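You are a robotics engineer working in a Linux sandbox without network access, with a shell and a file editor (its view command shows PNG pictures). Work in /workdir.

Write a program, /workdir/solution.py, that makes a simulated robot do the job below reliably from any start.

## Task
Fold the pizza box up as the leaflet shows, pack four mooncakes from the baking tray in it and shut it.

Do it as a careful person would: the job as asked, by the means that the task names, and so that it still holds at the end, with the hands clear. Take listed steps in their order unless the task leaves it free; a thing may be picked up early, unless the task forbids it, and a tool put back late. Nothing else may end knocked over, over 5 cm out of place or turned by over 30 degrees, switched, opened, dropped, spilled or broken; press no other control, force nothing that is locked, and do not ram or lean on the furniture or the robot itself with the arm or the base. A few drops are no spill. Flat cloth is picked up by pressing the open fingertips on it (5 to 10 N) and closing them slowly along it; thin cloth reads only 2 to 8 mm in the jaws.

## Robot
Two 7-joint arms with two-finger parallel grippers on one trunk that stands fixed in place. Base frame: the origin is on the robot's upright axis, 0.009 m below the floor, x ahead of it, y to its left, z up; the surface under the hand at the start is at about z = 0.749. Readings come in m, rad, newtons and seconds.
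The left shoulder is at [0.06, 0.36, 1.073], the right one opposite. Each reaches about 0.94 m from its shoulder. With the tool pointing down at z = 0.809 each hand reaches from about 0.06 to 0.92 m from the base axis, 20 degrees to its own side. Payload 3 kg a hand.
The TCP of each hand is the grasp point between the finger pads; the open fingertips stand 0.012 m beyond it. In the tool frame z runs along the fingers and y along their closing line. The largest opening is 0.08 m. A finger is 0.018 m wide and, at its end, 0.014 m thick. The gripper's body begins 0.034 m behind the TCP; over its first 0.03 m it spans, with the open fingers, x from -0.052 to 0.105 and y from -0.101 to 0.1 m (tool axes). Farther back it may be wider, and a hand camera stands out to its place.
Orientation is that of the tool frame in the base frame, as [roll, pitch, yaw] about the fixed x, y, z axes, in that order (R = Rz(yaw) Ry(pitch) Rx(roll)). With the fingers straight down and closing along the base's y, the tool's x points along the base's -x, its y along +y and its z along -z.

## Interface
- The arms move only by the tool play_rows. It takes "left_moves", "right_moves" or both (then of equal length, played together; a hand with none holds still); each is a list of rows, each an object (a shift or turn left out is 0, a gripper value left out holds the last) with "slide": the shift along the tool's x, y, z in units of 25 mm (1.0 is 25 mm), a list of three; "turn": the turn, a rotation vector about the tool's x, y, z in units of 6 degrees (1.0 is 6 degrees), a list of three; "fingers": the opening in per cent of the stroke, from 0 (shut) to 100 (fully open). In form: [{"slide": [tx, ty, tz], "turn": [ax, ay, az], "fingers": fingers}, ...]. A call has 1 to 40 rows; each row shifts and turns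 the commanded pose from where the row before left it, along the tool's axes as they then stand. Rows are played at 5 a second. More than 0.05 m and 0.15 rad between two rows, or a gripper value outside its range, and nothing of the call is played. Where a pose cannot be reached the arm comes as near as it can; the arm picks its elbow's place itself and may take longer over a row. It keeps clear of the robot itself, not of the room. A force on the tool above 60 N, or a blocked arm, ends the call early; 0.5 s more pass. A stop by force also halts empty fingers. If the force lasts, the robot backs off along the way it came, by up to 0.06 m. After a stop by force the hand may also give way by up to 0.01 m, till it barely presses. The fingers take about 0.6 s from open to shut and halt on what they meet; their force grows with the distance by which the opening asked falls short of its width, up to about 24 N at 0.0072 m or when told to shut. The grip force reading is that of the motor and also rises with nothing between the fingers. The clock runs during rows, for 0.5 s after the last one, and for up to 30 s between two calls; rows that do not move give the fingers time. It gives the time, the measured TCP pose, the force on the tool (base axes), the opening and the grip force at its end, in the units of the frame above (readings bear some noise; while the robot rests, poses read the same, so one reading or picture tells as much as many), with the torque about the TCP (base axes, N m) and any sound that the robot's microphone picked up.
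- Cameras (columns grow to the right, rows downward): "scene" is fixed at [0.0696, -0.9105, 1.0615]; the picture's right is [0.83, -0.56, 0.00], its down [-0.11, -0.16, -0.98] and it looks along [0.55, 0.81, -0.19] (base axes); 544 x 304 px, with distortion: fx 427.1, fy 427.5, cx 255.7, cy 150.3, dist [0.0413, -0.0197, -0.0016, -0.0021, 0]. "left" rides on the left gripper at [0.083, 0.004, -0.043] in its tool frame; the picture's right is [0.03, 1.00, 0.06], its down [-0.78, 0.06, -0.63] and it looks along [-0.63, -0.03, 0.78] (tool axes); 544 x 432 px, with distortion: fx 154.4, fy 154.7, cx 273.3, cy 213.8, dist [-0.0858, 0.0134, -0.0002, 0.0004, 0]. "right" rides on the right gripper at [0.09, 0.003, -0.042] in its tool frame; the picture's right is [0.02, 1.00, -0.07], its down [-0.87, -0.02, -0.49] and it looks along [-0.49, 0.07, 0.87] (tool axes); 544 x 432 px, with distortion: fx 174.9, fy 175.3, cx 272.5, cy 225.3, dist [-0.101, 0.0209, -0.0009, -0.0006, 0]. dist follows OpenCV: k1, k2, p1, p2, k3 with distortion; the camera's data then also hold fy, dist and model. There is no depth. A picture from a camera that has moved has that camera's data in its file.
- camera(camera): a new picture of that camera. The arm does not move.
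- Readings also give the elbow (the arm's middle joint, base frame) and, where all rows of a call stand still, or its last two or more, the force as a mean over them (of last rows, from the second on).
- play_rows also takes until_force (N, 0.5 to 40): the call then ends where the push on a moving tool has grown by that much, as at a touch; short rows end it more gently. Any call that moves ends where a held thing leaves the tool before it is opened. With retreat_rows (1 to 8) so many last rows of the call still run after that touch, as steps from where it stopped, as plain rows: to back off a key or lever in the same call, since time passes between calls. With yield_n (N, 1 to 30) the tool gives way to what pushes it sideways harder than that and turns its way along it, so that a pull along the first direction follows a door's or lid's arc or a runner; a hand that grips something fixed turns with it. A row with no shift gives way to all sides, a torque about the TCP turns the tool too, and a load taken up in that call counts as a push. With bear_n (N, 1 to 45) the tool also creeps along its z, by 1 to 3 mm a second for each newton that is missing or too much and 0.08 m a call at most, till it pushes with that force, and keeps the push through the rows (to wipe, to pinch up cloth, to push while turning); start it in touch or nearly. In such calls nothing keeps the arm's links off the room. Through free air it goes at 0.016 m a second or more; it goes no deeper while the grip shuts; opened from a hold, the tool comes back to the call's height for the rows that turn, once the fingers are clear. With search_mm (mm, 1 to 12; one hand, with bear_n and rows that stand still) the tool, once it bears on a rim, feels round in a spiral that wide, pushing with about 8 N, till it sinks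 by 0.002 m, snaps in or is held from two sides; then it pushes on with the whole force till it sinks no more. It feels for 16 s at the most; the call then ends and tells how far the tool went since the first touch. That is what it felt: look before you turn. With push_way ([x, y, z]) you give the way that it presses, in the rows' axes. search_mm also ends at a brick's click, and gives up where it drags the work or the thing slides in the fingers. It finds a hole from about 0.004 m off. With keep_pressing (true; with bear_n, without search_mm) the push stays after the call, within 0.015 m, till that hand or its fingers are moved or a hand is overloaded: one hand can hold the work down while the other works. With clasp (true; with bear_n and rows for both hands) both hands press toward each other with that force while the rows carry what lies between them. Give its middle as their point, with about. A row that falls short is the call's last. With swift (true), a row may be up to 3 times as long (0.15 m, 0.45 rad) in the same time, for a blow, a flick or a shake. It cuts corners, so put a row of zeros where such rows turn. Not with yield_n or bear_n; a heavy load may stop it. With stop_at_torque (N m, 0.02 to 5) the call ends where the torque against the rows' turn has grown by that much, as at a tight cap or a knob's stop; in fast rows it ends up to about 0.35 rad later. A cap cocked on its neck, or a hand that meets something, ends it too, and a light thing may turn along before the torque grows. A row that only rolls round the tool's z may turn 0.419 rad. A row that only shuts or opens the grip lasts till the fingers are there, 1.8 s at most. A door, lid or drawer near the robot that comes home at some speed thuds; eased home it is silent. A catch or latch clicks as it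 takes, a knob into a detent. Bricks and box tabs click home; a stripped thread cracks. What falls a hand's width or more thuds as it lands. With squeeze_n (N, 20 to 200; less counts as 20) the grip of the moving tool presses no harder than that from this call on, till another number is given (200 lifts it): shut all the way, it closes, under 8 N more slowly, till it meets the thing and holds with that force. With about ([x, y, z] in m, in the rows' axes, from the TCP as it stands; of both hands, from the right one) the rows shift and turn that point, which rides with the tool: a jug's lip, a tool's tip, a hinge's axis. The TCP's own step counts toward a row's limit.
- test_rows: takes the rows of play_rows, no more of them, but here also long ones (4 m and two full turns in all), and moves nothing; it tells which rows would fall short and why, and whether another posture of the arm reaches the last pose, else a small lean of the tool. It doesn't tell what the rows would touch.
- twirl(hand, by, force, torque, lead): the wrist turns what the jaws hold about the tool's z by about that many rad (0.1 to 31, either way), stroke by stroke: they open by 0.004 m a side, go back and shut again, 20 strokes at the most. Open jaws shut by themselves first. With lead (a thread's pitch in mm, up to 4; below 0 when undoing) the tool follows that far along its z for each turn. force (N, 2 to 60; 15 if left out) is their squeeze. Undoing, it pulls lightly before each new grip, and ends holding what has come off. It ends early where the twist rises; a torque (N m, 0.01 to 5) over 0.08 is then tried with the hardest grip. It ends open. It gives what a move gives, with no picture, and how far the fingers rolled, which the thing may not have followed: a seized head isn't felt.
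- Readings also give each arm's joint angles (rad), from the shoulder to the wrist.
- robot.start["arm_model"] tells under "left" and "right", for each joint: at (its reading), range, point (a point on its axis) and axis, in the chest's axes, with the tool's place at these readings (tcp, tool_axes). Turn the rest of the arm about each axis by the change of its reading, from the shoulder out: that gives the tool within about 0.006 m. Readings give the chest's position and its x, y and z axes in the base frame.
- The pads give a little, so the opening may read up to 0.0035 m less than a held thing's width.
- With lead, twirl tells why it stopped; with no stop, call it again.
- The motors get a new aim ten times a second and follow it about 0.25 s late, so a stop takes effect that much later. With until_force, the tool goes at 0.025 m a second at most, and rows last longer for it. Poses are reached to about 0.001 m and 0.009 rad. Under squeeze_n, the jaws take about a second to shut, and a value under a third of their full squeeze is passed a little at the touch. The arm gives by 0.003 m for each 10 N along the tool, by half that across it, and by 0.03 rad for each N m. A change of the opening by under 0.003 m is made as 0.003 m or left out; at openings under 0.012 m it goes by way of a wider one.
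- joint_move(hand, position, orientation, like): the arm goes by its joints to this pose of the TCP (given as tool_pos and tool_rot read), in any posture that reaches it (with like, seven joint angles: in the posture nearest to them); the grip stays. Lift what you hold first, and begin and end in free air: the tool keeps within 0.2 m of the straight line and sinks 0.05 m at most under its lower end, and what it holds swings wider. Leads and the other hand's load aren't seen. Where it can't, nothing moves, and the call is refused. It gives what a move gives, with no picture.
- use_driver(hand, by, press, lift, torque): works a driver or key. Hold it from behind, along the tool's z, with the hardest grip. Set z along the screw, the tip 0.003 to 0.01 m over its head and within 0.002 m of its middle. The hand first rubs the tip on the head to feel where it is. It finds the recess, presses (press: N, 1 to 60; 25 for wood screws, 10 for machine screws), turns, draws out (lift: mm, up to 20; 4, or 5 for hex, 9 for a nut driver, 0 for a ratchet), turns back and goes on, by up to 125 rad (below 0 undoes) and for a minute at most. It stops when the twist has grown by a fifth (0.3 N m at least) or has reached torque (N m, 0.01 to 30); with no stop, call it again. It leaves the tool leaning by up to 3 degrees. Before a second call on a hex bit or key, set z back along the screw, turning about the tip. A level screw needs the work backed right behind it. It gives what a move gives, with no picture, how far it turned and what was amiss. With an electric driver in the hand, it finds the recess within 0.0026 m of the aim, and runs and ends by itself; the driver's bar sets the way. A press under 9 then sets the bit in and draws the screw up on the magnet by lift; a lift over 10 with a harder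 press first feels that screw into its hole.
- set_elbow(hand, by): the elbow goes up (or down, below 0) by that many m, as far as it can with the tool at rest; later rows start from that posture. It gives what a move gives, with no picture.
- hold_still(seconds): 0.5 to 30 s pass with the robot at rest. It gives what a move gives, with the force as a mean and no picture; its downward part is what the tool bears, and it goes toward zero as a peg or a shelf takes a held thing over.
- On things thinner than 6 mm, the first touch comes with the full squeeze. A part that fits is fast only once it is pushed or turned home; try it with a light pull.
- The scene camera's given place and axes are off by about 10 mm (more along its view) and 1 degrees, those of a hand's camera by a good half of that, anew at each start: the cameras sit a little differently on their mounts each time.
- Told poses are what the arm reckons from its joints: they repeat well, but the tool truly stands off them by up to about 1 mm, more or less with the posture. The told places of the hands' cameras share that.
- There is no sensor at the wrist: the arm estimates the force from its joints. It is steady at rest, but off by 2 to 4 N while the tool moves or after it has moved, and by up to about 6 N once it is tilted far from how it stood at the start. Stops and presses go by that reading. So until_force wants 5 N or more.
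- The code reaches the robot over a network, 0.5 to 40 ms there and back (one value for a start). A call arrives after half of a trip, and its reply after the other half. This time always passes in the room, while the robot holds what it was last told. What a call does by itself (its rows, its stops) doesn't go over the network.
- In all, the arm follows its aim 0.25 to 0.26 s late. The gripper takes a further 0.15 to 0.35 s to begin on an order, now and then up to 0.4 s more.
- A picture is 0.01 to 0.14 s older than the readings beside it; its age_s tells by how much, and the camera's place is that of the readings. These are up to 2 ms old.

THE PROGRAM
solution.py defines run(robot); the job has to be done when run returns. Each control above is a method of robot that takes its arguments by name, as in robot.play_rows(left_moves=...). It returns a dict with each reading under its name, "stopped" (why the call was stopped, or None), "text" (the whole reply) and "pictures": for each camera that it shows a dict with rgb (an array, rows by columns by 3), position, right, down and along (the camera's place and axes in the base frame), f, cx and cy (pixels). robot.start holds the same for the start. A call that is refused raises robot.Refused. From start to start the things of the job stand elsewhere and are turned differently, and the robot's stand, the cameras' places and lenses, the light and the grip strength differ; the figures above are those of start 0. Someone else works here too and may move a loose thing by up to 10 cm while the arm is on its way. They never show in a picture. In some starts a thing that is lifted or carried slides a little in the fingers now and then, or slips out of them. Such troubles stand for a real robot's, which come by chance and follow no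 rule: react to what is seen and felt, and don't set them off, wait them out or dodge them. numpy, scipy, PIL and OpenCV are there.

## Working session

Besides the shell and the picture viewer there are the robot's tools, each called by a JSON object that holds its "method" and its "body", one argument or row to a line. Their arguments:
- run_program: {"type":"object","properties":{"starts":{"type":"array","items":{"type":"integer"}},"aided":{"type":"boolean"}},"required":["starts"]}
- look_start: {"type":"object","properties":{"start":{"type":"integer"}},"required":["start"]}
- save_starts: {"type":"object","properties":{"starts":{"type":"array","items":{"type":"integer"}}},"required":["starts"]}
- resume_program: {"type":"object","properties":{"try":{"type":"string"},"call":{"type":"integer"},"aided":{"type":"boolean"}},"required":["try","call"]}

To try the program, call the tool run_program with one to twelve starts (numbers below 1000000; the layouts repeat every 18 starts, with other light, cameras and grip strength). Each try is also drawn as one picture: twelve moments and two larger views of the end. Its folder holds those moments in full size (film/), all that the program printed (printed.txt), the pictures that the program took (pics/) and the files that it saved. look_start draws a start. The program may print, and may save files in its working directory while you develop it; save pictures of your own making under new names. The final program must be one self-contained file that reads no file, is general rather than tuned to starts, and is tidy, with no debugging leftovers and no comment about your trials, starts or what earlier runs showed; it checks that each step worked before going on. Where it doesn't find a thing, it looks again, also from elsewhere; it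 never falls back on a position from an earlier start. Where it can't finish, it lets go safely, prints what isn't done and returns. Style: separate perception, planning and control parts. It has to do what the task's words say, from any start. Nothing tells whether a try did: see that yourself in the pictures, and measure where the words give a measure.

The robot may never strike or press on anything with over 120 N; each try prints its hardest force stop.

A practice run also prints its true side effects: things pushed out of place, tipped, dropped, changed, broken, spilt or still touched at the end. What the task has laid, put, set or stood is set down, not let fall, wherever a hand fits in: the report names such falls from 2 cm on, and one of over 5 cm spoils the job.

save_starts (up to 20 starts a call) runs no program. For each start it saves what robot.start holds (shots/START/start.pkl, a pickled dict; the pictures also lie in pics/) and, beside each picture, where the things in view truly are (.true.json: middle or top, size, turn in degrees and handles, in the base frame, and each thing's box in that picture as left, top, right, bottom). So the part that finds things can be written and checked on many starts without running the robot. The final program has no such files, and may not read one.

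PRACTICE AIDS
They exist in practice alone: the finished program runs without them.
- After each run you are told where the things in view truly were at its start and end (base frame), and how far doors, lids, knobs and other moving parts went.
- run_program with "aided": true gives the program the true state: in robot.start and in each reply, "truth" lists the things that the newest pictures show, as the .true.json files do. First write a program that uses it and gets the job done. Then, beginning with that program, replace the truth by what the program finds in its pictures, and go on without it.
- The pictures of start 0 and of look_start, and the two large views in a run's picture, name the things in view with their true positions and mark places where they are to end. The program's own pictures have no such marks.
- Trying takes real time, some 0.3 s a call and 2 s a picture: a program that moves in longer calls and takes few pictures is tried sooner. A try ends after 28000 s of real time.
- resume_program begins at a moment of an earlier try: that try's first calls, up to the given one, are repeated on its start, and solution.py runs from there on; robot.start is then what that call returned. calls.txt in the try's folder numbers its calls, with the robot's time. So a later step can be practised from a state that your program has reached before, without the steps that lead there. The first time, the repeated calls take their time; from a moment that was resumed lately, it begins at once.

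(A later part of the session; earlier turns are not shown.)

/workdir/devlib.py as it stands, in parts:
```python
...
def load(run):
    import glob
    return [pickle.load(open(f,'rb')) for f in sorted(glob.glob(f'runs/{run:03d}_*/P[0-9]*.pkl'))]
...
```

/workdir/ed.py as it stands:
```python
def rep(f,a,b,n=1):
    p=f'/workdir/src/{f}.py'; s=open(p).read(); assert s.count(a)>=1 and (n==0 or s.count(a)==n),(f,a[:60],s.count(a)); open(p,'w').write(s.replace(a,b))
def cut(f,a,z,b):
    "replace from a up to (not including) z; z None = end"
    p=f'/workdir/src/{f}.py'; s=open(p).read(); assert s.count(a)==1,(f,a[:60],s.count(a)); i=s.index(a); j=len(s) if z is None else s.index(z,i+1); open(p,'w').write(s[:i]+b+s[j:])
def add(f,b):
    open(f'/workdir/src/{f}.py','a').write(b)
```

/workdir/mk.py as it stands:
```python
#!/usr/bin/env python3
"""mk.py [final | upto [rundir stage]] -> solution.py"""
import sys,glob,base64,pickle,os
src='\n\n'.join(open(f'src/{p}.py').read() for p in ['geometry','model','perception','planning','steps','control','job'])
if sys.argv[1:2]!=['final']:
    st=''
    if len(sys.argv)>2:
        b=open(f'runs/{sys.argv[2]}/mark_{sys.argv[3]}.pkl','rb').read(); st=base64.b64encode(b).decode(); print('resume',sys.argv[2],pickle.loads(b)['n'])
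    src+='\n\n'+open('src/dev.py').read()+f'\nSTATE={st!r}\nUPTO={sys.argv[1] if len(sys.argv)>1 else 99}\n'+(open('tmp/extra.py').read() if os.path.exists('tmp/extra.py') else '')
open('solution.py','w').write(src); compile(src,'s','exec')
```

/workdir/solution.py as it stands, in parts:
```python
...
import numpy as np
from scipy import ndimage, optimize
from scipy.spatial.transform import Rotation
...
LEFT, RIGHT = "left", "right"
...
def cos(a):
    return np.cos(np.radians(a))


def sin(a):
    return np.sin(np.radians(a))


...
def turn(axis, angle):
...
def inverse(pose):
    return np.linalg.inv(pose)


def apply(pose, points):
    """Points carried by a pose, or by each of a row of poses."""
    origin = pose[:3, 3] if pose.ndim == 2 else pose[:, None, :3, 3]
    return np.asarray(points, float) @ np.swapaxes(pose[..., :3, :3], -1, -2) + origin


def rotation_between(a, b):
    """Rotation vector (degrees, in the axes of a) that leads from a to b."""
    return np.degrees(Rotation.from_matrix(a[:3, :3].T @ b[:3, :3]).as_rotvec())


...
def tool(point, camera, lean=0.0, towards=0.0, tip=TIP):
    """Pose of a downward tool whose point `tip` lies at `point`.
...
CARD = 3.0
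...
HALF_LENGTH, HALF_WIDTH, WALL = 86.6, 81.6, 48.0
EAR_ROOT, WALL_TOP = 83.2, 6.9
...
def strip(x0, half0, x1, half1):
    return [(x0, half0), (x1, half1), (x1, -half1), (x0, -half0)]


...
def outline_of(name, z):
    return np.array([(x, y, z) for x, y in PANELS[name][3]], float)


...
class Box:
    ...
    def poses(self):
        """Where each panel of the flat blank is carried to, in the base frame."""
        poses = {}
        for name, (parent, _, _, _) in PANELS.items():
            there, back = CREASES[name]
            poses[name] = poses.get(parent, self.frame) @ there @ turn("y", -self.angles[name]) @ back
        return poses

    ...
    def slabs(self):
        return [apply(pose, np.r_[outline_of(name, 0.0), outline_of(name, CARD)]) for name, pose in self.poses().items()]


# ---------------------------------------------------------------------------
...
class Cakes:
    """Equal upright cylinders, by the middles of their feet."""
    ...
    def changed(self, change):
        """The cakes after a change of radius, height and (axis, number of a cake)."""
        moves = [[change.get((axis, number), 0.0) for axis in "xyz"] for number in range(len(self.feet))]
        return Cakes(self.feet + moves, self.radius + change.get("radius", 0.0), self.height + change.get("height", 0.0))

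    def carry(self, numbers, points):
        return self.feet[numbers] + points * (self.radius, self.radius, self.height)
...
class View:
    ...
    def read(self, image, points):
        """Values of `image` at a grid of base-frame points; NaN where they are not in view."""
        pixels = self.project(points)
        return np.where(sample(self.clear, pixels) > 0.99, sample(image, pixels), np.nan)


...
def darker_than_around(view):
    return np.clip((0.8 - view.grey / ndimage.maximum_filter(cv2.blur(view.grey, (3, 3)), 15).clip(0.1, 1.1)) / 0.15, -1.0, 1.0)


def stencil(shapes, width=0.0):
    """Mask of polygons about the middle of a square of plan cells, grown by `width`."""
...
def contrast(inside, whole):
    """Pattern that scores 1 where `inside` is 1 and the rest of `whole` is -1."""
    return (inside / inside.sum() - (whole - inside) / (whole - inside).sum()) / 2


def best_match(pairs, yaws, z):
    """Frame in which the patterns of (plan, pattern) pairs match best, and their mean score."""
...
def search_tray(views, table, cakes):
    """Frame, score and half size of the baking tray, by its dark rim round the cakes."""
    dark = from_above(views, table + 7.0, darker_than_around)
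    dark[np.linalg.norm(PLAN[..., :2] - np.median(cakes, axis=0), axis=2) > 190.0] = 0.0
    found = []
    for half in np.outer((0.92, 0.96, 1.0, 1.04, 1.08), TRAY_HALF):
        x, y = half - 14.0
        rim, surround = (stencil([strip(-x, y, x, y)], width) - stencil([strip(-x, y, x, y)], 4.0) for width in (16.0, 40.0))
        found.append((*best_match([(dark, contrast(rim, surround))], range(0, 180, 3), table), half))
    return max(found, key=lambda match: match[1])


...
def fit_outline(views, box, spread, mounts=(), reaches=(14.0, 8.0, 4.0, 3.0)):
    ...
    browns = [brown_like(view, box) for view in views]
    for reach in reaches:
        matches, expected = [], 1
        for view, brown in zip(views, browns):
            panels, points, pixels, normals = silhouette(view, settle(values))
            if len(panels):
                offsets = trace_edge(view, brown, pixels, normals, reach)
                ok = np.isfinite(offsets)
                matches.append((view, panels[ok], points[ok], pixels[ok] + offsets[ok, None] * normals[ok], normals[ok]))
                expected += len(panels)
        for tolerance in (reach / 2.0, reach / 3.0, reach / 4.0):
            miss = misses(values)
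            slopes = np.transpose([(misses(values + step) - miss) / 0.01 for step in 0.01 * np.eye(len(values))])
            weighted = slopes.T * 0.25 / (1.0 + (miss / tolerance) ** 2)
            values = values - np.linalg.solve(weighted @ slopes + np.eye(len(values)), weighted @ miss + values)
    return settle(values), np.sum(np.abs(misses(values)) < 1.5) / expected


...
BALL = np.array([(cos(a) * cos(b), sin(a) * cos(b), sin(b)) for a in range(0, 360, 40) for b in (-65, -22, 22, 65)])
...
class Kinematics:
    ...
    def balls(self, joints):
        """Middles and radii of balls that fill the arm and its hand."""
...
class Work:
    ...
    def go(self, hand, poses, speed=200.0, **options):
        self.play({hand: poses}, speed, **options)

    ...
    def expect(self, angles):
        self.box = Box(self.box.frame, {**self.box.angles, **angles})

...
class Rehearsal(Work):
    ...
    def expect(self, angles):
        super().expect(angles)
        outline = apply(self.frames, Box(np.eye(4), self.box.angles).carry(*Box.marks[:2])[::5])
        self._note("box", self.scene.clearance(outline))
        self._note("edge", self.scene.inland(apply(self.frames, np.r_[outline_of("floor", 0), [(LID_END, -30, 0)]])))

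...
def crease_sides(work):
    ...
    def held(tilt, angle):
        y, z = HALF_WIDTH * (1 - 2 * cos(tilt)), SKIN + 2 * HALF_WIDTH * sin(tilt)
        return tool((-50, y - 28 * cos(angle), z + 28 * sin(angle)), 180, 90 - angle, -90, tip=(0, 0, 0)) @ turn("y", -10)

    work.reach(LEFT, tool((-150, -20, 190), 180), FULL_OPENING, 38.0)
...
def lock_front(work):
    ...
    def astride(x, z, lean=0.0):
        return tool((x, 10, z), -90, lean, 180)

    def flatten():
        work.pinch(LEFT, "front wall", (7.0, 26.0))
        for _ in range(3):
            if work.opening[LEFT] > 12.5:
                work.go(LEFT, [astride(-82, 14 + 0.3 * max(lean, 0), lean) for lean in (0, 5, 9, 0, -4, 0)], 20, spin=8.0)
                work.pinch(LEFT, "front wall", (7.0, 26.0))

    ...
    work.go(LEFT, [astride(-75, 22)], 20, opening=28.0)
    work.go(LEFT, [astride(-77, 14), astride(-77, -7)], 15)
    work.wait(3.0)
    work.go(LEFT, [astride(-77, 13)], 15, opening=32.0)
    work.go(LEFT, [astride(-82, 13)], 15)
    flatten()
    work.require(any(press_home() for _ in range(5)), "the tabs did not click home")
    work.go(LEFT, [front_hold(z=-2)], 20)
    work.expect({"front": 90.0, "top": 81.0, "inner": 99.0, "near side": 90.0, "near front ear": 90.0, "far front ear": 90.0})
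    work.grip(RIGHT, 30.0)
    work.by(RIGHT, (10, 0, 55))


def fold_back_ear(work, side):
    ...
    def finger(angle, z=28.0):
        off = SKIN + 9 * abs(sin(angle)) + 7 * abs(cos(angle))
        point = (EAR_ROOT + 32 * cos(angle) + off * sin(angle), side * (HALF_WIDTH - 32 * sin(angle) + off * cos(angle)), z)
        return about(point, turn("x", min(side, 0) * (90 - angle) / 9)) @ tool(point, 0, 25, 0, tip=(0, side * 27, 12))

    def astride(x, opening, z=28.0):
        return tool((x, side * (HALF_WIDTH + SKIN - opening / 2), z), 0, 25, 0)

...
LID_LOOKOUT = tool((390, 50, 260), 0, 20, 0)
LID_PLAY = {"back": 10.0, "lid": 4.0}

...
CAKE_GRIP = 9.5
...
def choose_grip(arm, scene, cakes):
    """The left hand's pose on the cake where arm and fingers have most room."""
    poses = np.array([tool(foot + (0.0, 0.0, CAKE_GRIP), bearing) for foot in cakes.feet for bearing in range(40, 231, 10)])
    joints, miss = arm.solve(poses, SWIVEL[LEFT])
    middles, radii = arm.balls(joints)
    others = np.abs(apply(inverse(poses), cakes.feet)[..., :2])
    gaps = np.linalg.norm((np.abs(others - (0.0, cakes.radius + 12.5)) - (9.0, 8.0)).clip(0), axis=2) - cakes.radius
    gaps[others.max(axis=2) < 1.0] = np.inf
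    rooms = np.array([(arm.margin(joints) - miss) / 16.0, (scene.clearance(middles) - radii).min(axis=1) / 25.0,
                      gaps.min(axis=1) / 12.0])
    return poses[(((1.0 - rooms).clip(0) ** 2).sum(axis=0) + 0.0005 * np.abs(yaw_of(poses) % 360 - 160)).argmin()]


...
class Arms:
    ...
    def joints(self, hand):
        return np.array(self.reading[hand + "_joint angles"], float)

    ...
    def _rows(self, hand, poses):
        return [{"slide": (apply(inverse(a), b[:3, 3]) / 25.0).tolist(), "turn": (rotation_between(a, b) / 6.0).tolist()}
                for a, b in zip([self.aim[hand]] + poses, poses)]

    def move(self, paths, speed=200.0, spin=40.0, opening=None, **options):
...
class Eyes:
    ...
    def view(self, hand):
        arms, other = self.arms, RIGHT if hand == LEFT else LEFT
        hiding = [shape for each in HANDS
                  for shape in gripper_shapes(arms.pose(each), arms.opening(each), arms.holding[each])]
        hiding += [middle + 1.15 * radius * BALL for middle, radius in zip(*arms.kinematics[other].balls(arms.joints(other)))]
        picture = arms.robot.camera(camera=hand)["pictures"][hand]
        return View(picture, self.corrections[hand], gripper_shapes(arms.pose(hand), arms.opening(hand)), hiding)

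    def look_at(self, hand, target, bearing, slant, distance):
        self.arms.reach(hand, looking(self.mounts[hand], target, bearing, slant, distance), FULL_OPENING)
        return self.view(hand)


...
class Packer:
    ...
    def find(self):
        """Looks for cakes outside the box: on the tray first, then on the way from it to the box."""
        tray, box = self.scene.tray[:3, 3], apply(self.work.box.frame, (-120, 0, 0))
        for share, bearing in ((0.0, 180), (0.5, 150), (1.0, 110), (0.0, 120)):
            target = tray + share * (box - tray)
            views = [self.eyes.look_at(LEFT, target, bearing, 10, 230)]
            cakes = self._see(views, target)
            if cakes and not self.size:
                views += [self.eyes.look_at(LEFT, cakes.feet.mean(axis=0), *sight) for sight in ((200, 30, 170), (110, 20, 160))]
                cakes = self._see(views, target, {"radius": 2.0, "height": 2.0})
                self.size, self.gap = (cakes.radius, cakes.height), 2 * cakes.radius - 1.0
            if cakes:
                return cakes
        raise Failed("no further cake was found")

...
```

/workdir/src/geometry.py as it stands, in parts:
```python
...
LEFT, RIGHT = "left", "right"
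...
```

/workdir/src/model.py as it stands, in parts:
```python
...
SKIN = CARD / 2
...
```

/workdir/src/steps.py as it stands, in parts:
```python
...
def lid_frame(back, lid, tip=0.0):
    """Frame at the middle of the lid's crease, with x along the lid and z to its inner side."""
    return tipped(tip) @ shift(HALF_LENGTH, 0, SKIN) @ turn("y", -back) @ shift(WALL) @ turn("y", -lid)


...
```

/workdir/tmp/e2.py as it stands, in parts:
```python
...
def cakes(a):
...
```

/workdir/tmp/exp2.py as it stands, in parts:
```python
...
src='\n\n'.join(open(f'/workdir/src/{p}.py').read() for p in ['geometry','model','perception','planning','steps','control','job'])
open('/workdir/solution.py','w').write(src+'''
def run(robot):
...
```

View /workdir/tmp/a.png

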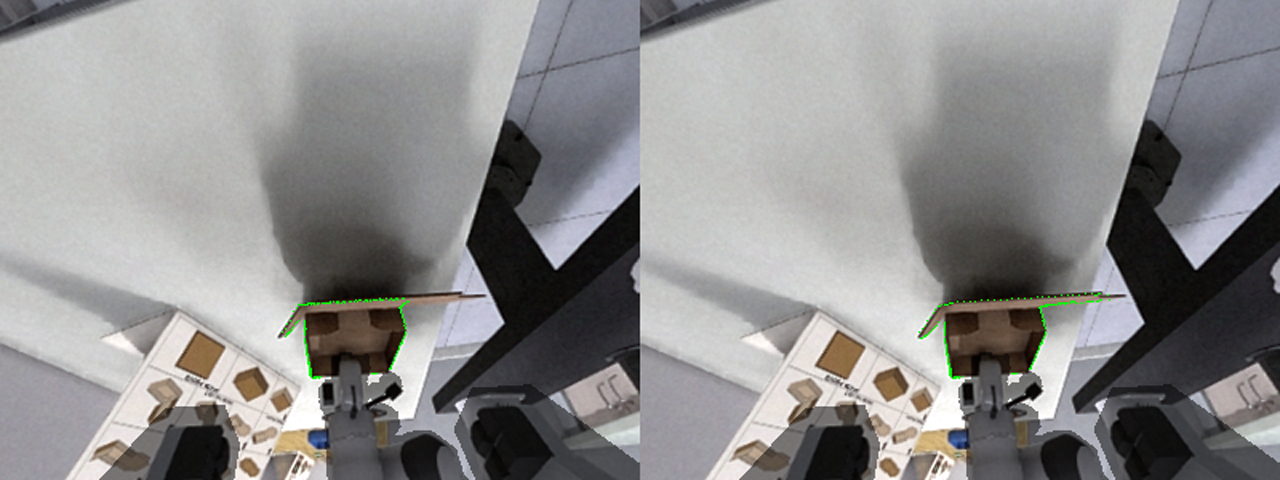

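```bash
cd /workdir && cat > tmp/e.py <<'EOF'
from ed import *
rep('steps','LID_PLAY = {"back": 10.0, "lid": 4.0}','LID_PLAY = {"back": 10.0, "lid": 1.5}')
EOF
./q tmp/e.py; ./mk.py final; wc solution.py; awk 'length>120{print FILENAME":"FNR": "length}' src/{geometry,model,perception,planning,steps,control,job}.py; cat > tmp/unused.py <<'EOF'
import ast,re,collections
src=open('/workdir/solution.py').read(); t=ast.parse(src)
words=collections.Counter(re.findall(r'[A-Za-z_]\w*',re.sub(r'""".*?"""','',src,flags=re.S)))
names=set()
for n in ast.walk(t):
    if isinstance(n,(ast.FunctionDef,ast.ClassDef)): names.add(n.name)
    elif isinstance(n,ast.Name) and isinstance(n.ctx,ast.Store): names.add(n.id)
    elif isinstance(n,ast.Attribute) and isinstance(n.ctx,ast.Store): names.add(n.attr)
    elif isinstance(n,ast.alias): names.add(n.asname or n.name)
print('once',[n for n in names if words[n]<2])
for f in ast.walk(t):
    if isinstance(f,ast.FunctionDef):
        loads={n.id for n in ast.walk(f) if isinstance(n,ast.Name) and isinstance(n.ctx,ast.Load)}
        st={n.id for n in ast.walk(f) if isinstance(n,ast.Name) and isinstance(n.ctx,ast.Store)}|{a.arg for a in f.args.args}
        u=st-loads-{'_','self'}
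        if u: print(f.name,f.lineno,u)
EOF
python3 tmp/unused.py; sed -n 40,100p src/geometry.py; sed -n 1,108p src/planning.py
```

```text
 1869 10387 88384 solution.py
src/model.py:104: 121
src/model.py:135: 121
src/perception.py:102: 128
src/perception.py:195: 125
src/perception.py:266: 121
src/steps.py:102: 122
src/steps.py:228: 122
src/steps.py:258: 126
src/steps.py:267: 124
src/steps.py:360: 123
src/steps.py:435: 124
src/control.py:44: 121
src/control.py:143: 126
src/control.py:303: 129
once ['optimize', 'run']
play 692 {'speed', 'spin'}
reach 708 {'swivel'}
carry 712 {'route'}
pinch 722 {'part'}
wait 726 {'seconds'}
feel_table 729 {'hand'}
look 739 {'hands', 'spread'}
verify 742 {'tolerance', 'hand', 'spread'}
require 746 {'problem', 'condition', 'outcome'}
play 787 {'spin'}


def shift(x=0.0, y=0.0, z=0.0):
    pose = np.eye(4)
    pose[:3, 3] = x, y, z
    return pose


def turn(axis, angle):
    pose = np.eye(4)
    i, j = {"x": (1, 2), "y": (2, 0), "z": (0, 1)}[axis]
    pose[i, i] = pose[j, j] = cos(angle)
    pose[j, i] = sin(angle)
    pose[i, j] = -pose[j, i]
    return pose


def flat_pose(x, y, z, yaw):
    return shift(x, y, z) @ turn("z", yaw)


def yaw_of(pose):
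    return np.degrees(np.arctan2(pose[..., 1, 0], pose[..., 0, 0]))


def inverse(pose):
    return np.linalg.inv(pose)


def apply(pose, points):
    """Points carried by a pose, or by each of a row of poses."""
    origin = pose[:3, 3] if pose.ndim == 2 else pose[:, None, :3, 3]
    return np.asarray(points, float) @ np.swapaxes(pose[..., :3, :3], -1, -2) + origin


def rotation_between(a, b):
    """Rotation vector (degrees, in the axes of a) that leads from a to b."""
    return np.degrees(Rotation.from_matrix(a[:3, :3].T @ b[:3, :3]).as_rotvec())


def blend(a, b, share):
    pose = np.eye(4)
    pose[:3, :3] = a[:3, :3] @ Rotation.from_rotvec(np.radians(rotation_between(a, b)) * share).as_matrix()
    pose[:3, 3] = a[:3, 3] + share * (b[:3, 3] - a[:3, 3])
    return pose


TIP = (0.0, 0.0, 12.0)


def tool(point, camera, lean=0.0, towards=0.0, tip=TIP):
    """Pose of a downward tool whose point `tip` lies at `point`.

    `camera` is the bearing on which the hand's camera stands out; the wrist
    leans by `lean` on the bearing `towards`.
    """
    return (shift(*point) @ turn("z", towards) @ turn("y", lean) @ turn("z", camera - towards)
            @ turn("x", 180) @ shift(*(-np.asarray(tip, float))))
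# ---------------------------------------------------------------------------
# Planning: the arms, and where on the table a step has room
# ---------------------------------------------------------------------------

FOREARM = ((290, 0, 57), (230, 0, 55), (180, 50, 42), (140, 78, 30), (110, 84, 30), (80, 88, 32),
           (50, 92, 34), (0, 80, 52), (0, 35, 52), (0, 0, 50))
HAND = np.array([(0, 0, -245, 48), (0, 0, -210, 48), (0, 0, -175, 48), (0, 0, -135, 46), (60, 0, -125, 28),
                 (-35, 0, -60, 22), (-35, 0, -85, 22), (55, 0, -65, 15), (88, 0, -50, 20)]
                + [(0, y, z, radius) for y in (-78, -39, 0, 39, 78) for z, radius in ((-57, 24), (-90, 27))], float)
BALL = np.array([(cos(a) * cos(b), sin(a) * cos(b), sin(b)) for a in range(0, 360, 40) for b in (-65, -22, 22, 65)])
SWIVEL = {LEFT: 20.0, RIGHT: 35.0}
ELBOW_RANGE = (0.7, 2.95)
FULL_OPENING = 80.0


def dot(a, b):
    return (a * b).sum(axis=-1)


class Kinematics:
    """One arm's joints, from the model that the robot tells.  Takes single postures or many at once."""

    def __init__(self, start, hand):
        model = start["arm_model"][hand]
        chest = shift(*np.multiply(start["chest position"], 1000.0))
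        chest[:3, :3] = np.transpose(start["chest axes"])
        self.side = 1.0 if hand == LEFT else -1.0
        self.home = np.array(model["at"])
        self.limits = np.array(model["range"])
        self.limits[3] = ELBOW_RANGE
        self.points = apply(chest, np.multiply(model["point"], 1000.0))
        self.axes = np.array(model["axis"]) @ chest[:3, :3].T
        self.tool = chest @ shift(*np.multiply(model["tcp"], 1000.0))
        self.tool[:3, :3] = chest[:3, :3] @ np.transpose(model["tool_axes"])
        self.twists = np.zeros((7, 4, 4))
        self.twists[:, :3, :3] = np.cross(np.eye(3), self.axes[:, None])
        self.twists[:, :3, 3] = np.cross(self.points, self.axes)

    def forward(self, joints):
        """Tool pose, and a point on and the direction of each joint's axis."""
        pose, points, axes = np.eye(4), [], []
        for k, twist in enumerate(self.twists):
            angle = (joints[..., k] - self.home[k])[..., None, None]
            pose = pose @ (np.eye(4) + np.sin(angle) * twist + (1 - np.cos(angle)) * (twist @ twist))
            points.append(pose[..., :3, :3] @ self.points[k] + pose[..., :3, 3])
            axes.append(pose[..., :3, :3] @ self.axes[k])
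        return pose @ self.tool, np.array(points), np.array(axes)

    def swivel(self, points):
        """Angle by which the elbow is swung outward about the line from shoulder to wrist."""
        line = points[4] - points[0]
        line /= np.linalg.norm(line, axis=-1, keepdims=True)
        outward = np.cross((0.0, 0.0, 1.0), line)
        elbow = points[3] - points[0]
        return np.degrees(np.arctan2(self.side * dot(elbow, outward), dot(elbow, np.cross(line, outward))))

    def _guess(self, pose, swivel):
        reach = pose[..., :3, 3] - 207.0 * pose[..., :3, 2] - self.points[0]
        bearing = np.degrees(np.arctan2(reach[..., 1], reach[..., 0]))
        roll = wrap(self.side * (yaw_of(pose) - bearing) - 135.0) - 45.0
        return np.radians(np.stack(np.broadcast_arrays(
            -self.side * bearing - swivel, 10.0 + 0.7 * swivel, swivel, 115.0, -0.5 * swivel, 50.0, roll), axis=-1))

    def solve(self, pose, swivel=None, seed=None):
        """Joint angles for a tool pose, and by how many mm they miss it.

        Without a swivel the joints move as little as they can from `seed`.
        """
        joints = self._guess(pose, swivel) if seed is None else np.array(seed, float)
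        step = np.zeros(7)
        for _ in range(4 if swivel is None else 17):
            joints += step / np.maximum(1.0, 2.0 * np.abs(step).max(axis=-1, keepdims=True))
            now, points, axes = self.forward(joints)
            twist = Rotation.from_matrix(pose[..., :3, :3] @ np.swapaxes(now[..., :3, :3], -1, -2)).as_rotvec()
            miss = [(pose - now)[..., :3, 3] / 1000.0, twist]
            columns = [np.cross(axes, now[..., :3, 3] - points) / 1000.0, axes]
            if swivel is not None:
                side = self.side * np.cross(points[3] - points[0], points[4] - points[0])
                side *= (np.linalg.norm(points[4] - points[0], axis=-1) / dot(side, side))[..., None]
                swing = dot(np.cross(axes, points[3] - points), side)[..., None]
                swing[3:] = 0.0
                miss.append(0.3 * np.radians(swivel - self.swivel(points))[..., None])
                columns.append(0.3 * swing)
            miss, slopes = np.concatenate(miss, axis=-1), np.moveaxis(np.concatenate(columns, axis=-1), 0, -2)
            step = np.linalg.solve(slopes @ np.swapaxes(slopes, -1, -2) + 1e-5 * np.eye(7),
                                   slopes @ miss[..., None])[..., 0]
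        if seed is None:
            middle = self.limits[6].mean()
            joints[..., 6] = middle + np.radians(wrap(np.degrees(joints[..., 6] - middle)))
        return joints, 1000.0 * np.abs(miss).max(axis=-1)

    def margin(self, joints):
        """Least distance of a joint from its ends, and of the wrist from its singular posture."""
        ends = np.minimum(joints - self.limits[:, 0], self.limits[:, 1] - joints).min(axis=-1)
        return np.degrees(np.minimum(ends, np.hypot(np.cos(joints[..., 4]), np.sin(joints[..., 5]))))

    def balls(self, joints):
        """Middles and radii of balls that fill the arm and its hand."""
        pose, points, axes = self.forward(joints)
        shoulder, upper, elbow, wrist = points[[0, 2, 3, 4]]
        along, inward = -self.side * axes[4], -self.side * axes[5]
        arm = [(shoulder + share * (upper - shoulder), 60.0) for share in (0.4, 0.6, 0.8)]
        arm += [(elbow + offset * axes[3], 56.0) for offset in (-58.0, 0.0, 58.0)]
        arm += [(wrist - back * along + offset * inward, radius) for back, offset, radius in FOREARM]
        middles, radii = zip(*arm)
        return (np.concatenate([np.stack(middles, axis=-2), apply(pose, HAND[:, :3])], axis=-2),
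                np.r_[radii, HAND[:, 3]])
```

```bash
cd /workdir && cat > tmp/e.py <<'EOF'
from ed import *
rep('geometry','from scipy import ndimage, optimize','from scipy import ndimage')
rep('model','''        return [apply(pose, np.r_[outline_of(name, 0.0), outline_of(name, CARD)]) for name, pose in self.poses().items()]
''','''        return [apply(pose, np.r_[outline_of(name, 0.0), outline_of(name, CARD)])
                for name, pose in self.poses().items()]
''')
rep('model','''        return Cakes(self.feet + moves, self.radius + change.get("radius", 0.0), self.height + change.get("height", 0.0))
''','''        return Cakes(self.feet + moves, self.radius + change.get("radius", 0.0),
                     self.height + change.get("height", 0.0))
''')
rep('perception','''    return np.clip((0.8 - view.grey / ndimage.maximum_filter(cv2.blur(view.grey, (3, 3)), 15).clip(0.1, 1.1)) / 0.15, -1.0, 1.0)
''','''    around = ndimage.maximum_filter(cv2.blur(view.grey, (3, 3)), 15).clip(0.1, 1.1)
    return np.clip((0.8 - view.grey / around) / 0.15, -1.0, 1.0)
''')
rep('perception','''        rim, surround = (stencil([strip(-x, y, x, y)], width) - stencil([strip(-x, y, x, y)], 4.0) for width in (16.0, 40.0))
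        found.append((*best_match([(dark, contrast(rim, surround))], range(0, 180, 3), table), half))
''','''        floor, rim, surround = (stencil([strip(-x, y, x, y)], width) for width in (4.0, 16.0, 40.0))
        found.append((*best_match([(dark, contrast(rim - floor, surround - floor))], range(0, 180, 3), table), half))
''')
rep('perception','''                matches.append((view, panels[ok], points[ok], pixels[ok] + offsets[ok, None] * normals[ok], normals[ok]))
''','''                seen = pixels + offsets[:, None] * normals
                matches.append((view, panels[ok], points[ok], seen[ok], normals[ok]))
''')
rep('steps','''        return tool((-50, y - 28 * cos(angle), z + 28 * sin(angle)), 180, 90 - angle, -90, tip=(0, 0, 0)) @ turn("y", -10)
''','''        point = (-50, y - 28 * cos(angle), z + 28 * sin(angle))
        return tool(point, 180, 90 - angle, -90, tip=(0, 0, 0)) @ turn("y", -10)
''')
rep('steps','''                work.go(LEFT, [astride(-82, 14 + 0.3 * max(lean, 0), lean) for lean in (0, 5, 9, 0, -4, 0)], 20, spin=8.0)
''','''                rocking = [astride(-82, 14 + 0.3 * max(lean, 0), lean) for lean in (0, 5, 9, 0, -4, 0)]
                work.go(LEFT, rocking, 20, spin=8.0)
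''')
rep('steps','''    work.expect({"front": 90.0, "top": 81.0, "inner": 99.0, "near side": 90.0, "near front ear": 90.0, "far front ear": 90.0})
''','''    work.expect({"front": 90.0, "top": 81.0, "inner": 99.0,
                 "near side": 90.0, "near front ear": 90.0, "far front ear": 90.0})
''')
rep('steps','''        point = (EAR_ROOT + 32 * cos(angle) + off * sin(angle), side * (HALF_WIDTH - 32 * sin(angle) + off * cos(angle)), z)
''','''        point = (EAR_ROOT + 32 * cos(angle) + off * sin(angle),
                 side * (HALF_WIDTH - 32 * sin(angle) + off * cos(angle)), z)
''')
rep('steps','''    poses = np.array([tool(foot + (0.0, 0.0, CAKE_GRIP), bearing) for foot in cakes.feet for bearing in range(40, 231, 10)])
''','''    poses = np.array([tool(foot + (0.0, 0.0, CAKE_GRIP), bearing)
                      for foot in cakes.feet for bearing in range(40, 231, 10)])
''')
rep('control','''        return [{"slide": (apply(inverse(a), b[:3, 3]) / 25.0).tolist(), "turn": (rotation_between(a, b) / 6.0).tolist()}
                for a, b in zip([self.aim[hand]] + poses, poses)]
''','''        return [{"slide": (apply(inverse(a), b[:3, 3]) / 25.0).tolist(),
                 "turn": (rotation_between(a, b) / 6.0).tolist()} for a, b in zip([self.aim[hand]] + poses, poses)]
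''')
rep('control','''        hiding += [middle + 1.15 * radius * BALL for middle, radius in zip(*arms.kinematics[other].balls(arms.joints(other)))]
''','''        hiding += [middle + 1.15 * radius * BALL
                   for middle, radius in zip(*arms.kinematics[other].balls(arms.joints(other)))]
''')
rep('control','''                views += [self.eyes.look_at(LEFT, cakes.feet.mean(axis=0), *sight) for sight in ((200, 30, 170), (110, 20, 160))]
''','''                views += [self.eyes.look_at(LEFT, cakes.feet.mean(axis=0), *sight)
                          for sight in ((200, 30, 170), (110, 20, 160))]
''')
EOF
./q tmp/e.py; ./mk.py final; awk 'length>120' solution.py; ls runs/103_start80; head -5 runs/103_start80/calls.txt; grep -il "someone\|moved\|slip" runs/*/*.txt | head
```

```text
    work.go(RIGHT, [lid_frame(angle, 0) @ tool((120, 0, SKIN), 0, angle / 2, 0) for angle in np.linspace(back, 0, 4)], 100)
P001.pkl
P002.pkl
P020.pkl
P023.pkl
P027.pkl
P030.pkl
P035.pkl
P039.pkl
P044.pkl
P047.pkl
P051.pkl
P054.pkl
P056.pkl
P059.pkl
P063.pkl
P064.pkl
P077.pkl
P078.pkl
P083.pkl
P084.pkl
P103.pkl
P118.pkl
P124.pkl
P130.pkl
P147.pkl
P192.pkl
P200.pkl
P202.pkl
P210.pkl
P225.pkl
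P227.pkl
P236.pkl
P238.pkl
P247.pkl
P250.pkl
P257.pkl
P260.pkl
P267.pkl
P269.pkl
P276.pkl
P291.pkl
P296.pkl
P299.pkl
P302.pkl
P305.pkl
P308.pkl
P319.pkl
P330.pkl
P333.pkl
P336.pkl
P356.pkl
P366.pkl
P369.pkl
P373.pkl
P385.pkl
P395.pkl
P398.pkl
P402.pkl
P413.pkl
P424.pkl
P434.pkl
P435.pkl
P453.pkl
calls.txt
film
film.png
log.txt
mark_1.pkl
mark_10.pkl
mark_11.pkl
mark_12.pkl
mark_13.pkl
mark_14.pkl
mark_2.pkl
mark_3.pkl
mark_4.pkl
mark_5.pkl
mark_6.pkl
mark_7.pkl
mark_8.pkl
mark_9.pkl
pics
printed.txt
solution.py
1 0.0 s camera
2 0.1 s camera
3 2.7 s play_rows
4 4.1 s joint_move
5 5.1 s joint_move
runs/020_start0/printed.txt
runs/058_start9/log.txt
runs/058_start9/printed.txt
```

```bash
cd /workdir && cat > tmp/e.py <<'EOF'
from ed import *
rep('steps','''    work.go(RIGHT, [lid_frame(angle, 0) @ tool((120, 0, SKIN), 0, angle / 2, 0) for angle in np.linspace(back, 0, 4)], 100)
''','''    work.go(RIGHT, [lid_frame(angle, 0) @ tool((120, 0, SKIN), 0, angle / 2, 0)
                    for angle in np.linspace(back, 0, 4)], 100)
''')
EOF
./q tmp/e.py; ./mk.py final; cat > tmp/q.py <<'EOF'
import pickle,glob,numpy as np
seen={}
for d in sorted(glob.glob('runs/*_start*')):
    if int(d[5:8])<85: continue
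    try: m1=pickle.load(open(d+'/mark_1.pkl','rb'))['n']
    except Exception: continue
    try: m12=pickle.load(open(d+'/mark_12.pkl','rb'))['n']
    except Exception: m12=9999
    P={}
    for f in sorted(glob.glob(d+'/P[0-9]*.pkl')):
        p=pickle.load(open(f,'rb'))
        for t in p.get('truth',[]):
            if t['name'] in('baking tray','box leaflet') or (t['name']=='pizza box' and p['n']<=m1) or (t['name']=='mooncake' and p['n']<=m12+20):
                P.setdefault(t['name'],[]).append(t['centre'][:2])
    o=[]
    for k,v in P.items():
        u=[]
        for x in np.array(v):
            if all(np.linalg.norm(x-y)>0.006 for y in u): u.append(x)
        if len(u)>(4 if k=='mooncake' else 1): o.append((k,np.round(u,3).tolist()))
    seen[d.split('start')[1]]=1
    if o: print(d,o)
print(len(seen))
EOF
./q tmp/q.py; df -h /workdir | tail -1; du -sh runs
```

```text
runs/095_start57 [('pizza box', [[0.547, -0.152], [0.541, -0.148]])]
runs/101_start69 [('mooncake', [[0.383, 0.006], [0.483, 0.022], [0.364, 0.099], [0.438, 0.097], [0.408, 0.023]])]
42
/dev/vda        252G  6.2G   75G   8% /
4.7G	runs
```

```bash
cd /workdir && ./lg 101_start69 12 13 150 | head -32 | cut -c1-160
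```

```text
== 12 pack the cakes 285 [ 521.5 -211.  -105.9]
286 l -83,8,10 e -0.6,0.2,-1.0 F 0,1,-1 w30 #0,-1,1 BW40 
287 l -84,8,121 e -0.9,-0.2,-0.4 F -2,2,-1 w30 #0,-1,1 FL53
288 l 9,0,150 e -0.9,0.2,-0.5 F -3,-0,0 w80 #0,-1,1 BW40 
290 LOOK 1.00 #1,-1,1 y-1 BW=40(40)
PACKED
291 l -252,-129,150 e 0.7,0.4,-0.4 F 0,2,-0 w80 #1,-1,1 y-1 LW95 FL53
294 POSTURE left 0.82 -> 0.04 lag 0.5
295 CAKES 0.49 D48.0 h22.0 [0.045, 0.045, 0.022] 4 scores 0.85 0.81 0.81 0.80 0.18 err 0.3 1.7 1.5 1.2
296 l -242,-164,107 e 0.7,0.1,0.0 F -3,3,-0 w80 #1,-1,1 y-1 LW95 FL53
299 l -204,-145,93 e 0.4,-0.1,0.2 F -1,2,0 w80 #1,-1,1 y-1 LW95 FL53
301 CAKES 0.72 D44.4 h19.8 [0.045, 0.045, 0.022] 4 scores 0.85 0.81 0.81 0.80 0.18 err 30.6 1.2 1.4 1.8
302 l -172,-192,89 e 0.3,1.0,0.2 F -1,1,-0 w55 #1,-1,1 y-1 LW95 FL53
304 l -172,-193,49 e 0.8,-0.0,-0.5 F -0,1,0 w55 #1,-1,1 y-1 LW95 FL53
305 CAKES 0.79 D44.4 h19.8 [0.045, 0.045, 0.022] 4 scores 0.68 0.63 0.61 0.33 0.26 err 2.0 2.0 2.6
306 l -172,-192,113 e 0.2,0.5,-0.2 F -1,3,-1 w55 #1,-1,1 y-1 LW95 FL53
307 l -252,-129,150 e 0.3,0.4,-0.6 F -1,1,1 w80 #1,-1,1 y-1 LW95 FL53
308 CAKES 0.87 D44.4 h19.8 [0.045, 0.045, 0.022] 4 scores 0.84 0.82 0.81 0.80 0.18 err 1.5 1.3 2.4 1.7
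309 l -216,-100,88 e -1.0,-0.3,-0.6 F -1,1,1 w55 #1,-1,1 y-1 LW95 FL53
310 l -215,-99,50 e -0.2,0.4,0.1 F -2,0,-1 w55 #1,-1,1 y-1 LW95 FL53
311 CAKES 0.66 D44.4 h19.8 [0.045, 0.045, 0.022] 4 scores 0.82 0.78 0.70 0.47 0.27 err 2.0 1.7 1.8 1.3
312 l -215,-97,14 e 0.1,0.3,0.2 F -1,0,-0 w55 #1,-1,1 y-1 LW95 FL53
313 l -216,-98,13 e -1.0,-0.0,-0.2 F -1,0,1 w51 #1,-1,1 y-1 LW95 FL53
314 l -216,-98,13 e -1.0,-0.1,-0.2 F -1,-0,1 w55 #1,-1,1 y-1 LW95 FL53
315 l -216,-98,13 e 0.0,0.0,0.0 F -1,-0,1 w43 #1,-1,1 y-1 LW95 FL53 stopped in row 3 (left hand): the held thing left the tool; the commanded pose is 
320 l -216,-98,13 e 0.0,0.0,0.0 F -1,0,1 w56 #1,-1,1 y-1 LW95 FL53
321 l -216,-98,13 e 0.1,0.0,0.0 F -1,-0,1 w51 #1,-1,1 y-1 LW95 FL53
322 l -216,-98,13 e 0.1,0.0,0.0 F -1,0,1 w56 #1,-1,1 y-1 LW95 FL53
323 l -216,-98,13 e 0.0,0.0,0.0 F -1,0,1 w42.9/1.3 #1,-1,1 y-1 LW95 FL53 stopped in row 3 (left hand): the held thing left the tool; the commanded pos
328 l -216,-98,13 e 0.0,0.0,0.0 F -1,0,1 w56 #1,-1,1 y-1 LW95 FL53
329 l -216,-98,13 e 0.0,0.0,0.0 F -1,0,0 w51 #1,-1,1 y-1 LW95 FL53
330 l -216,-98,13 e 0.0,0.0,0.0 F -1,0,1 w56 #1,-1,1 y-1 LW95 FL53
```

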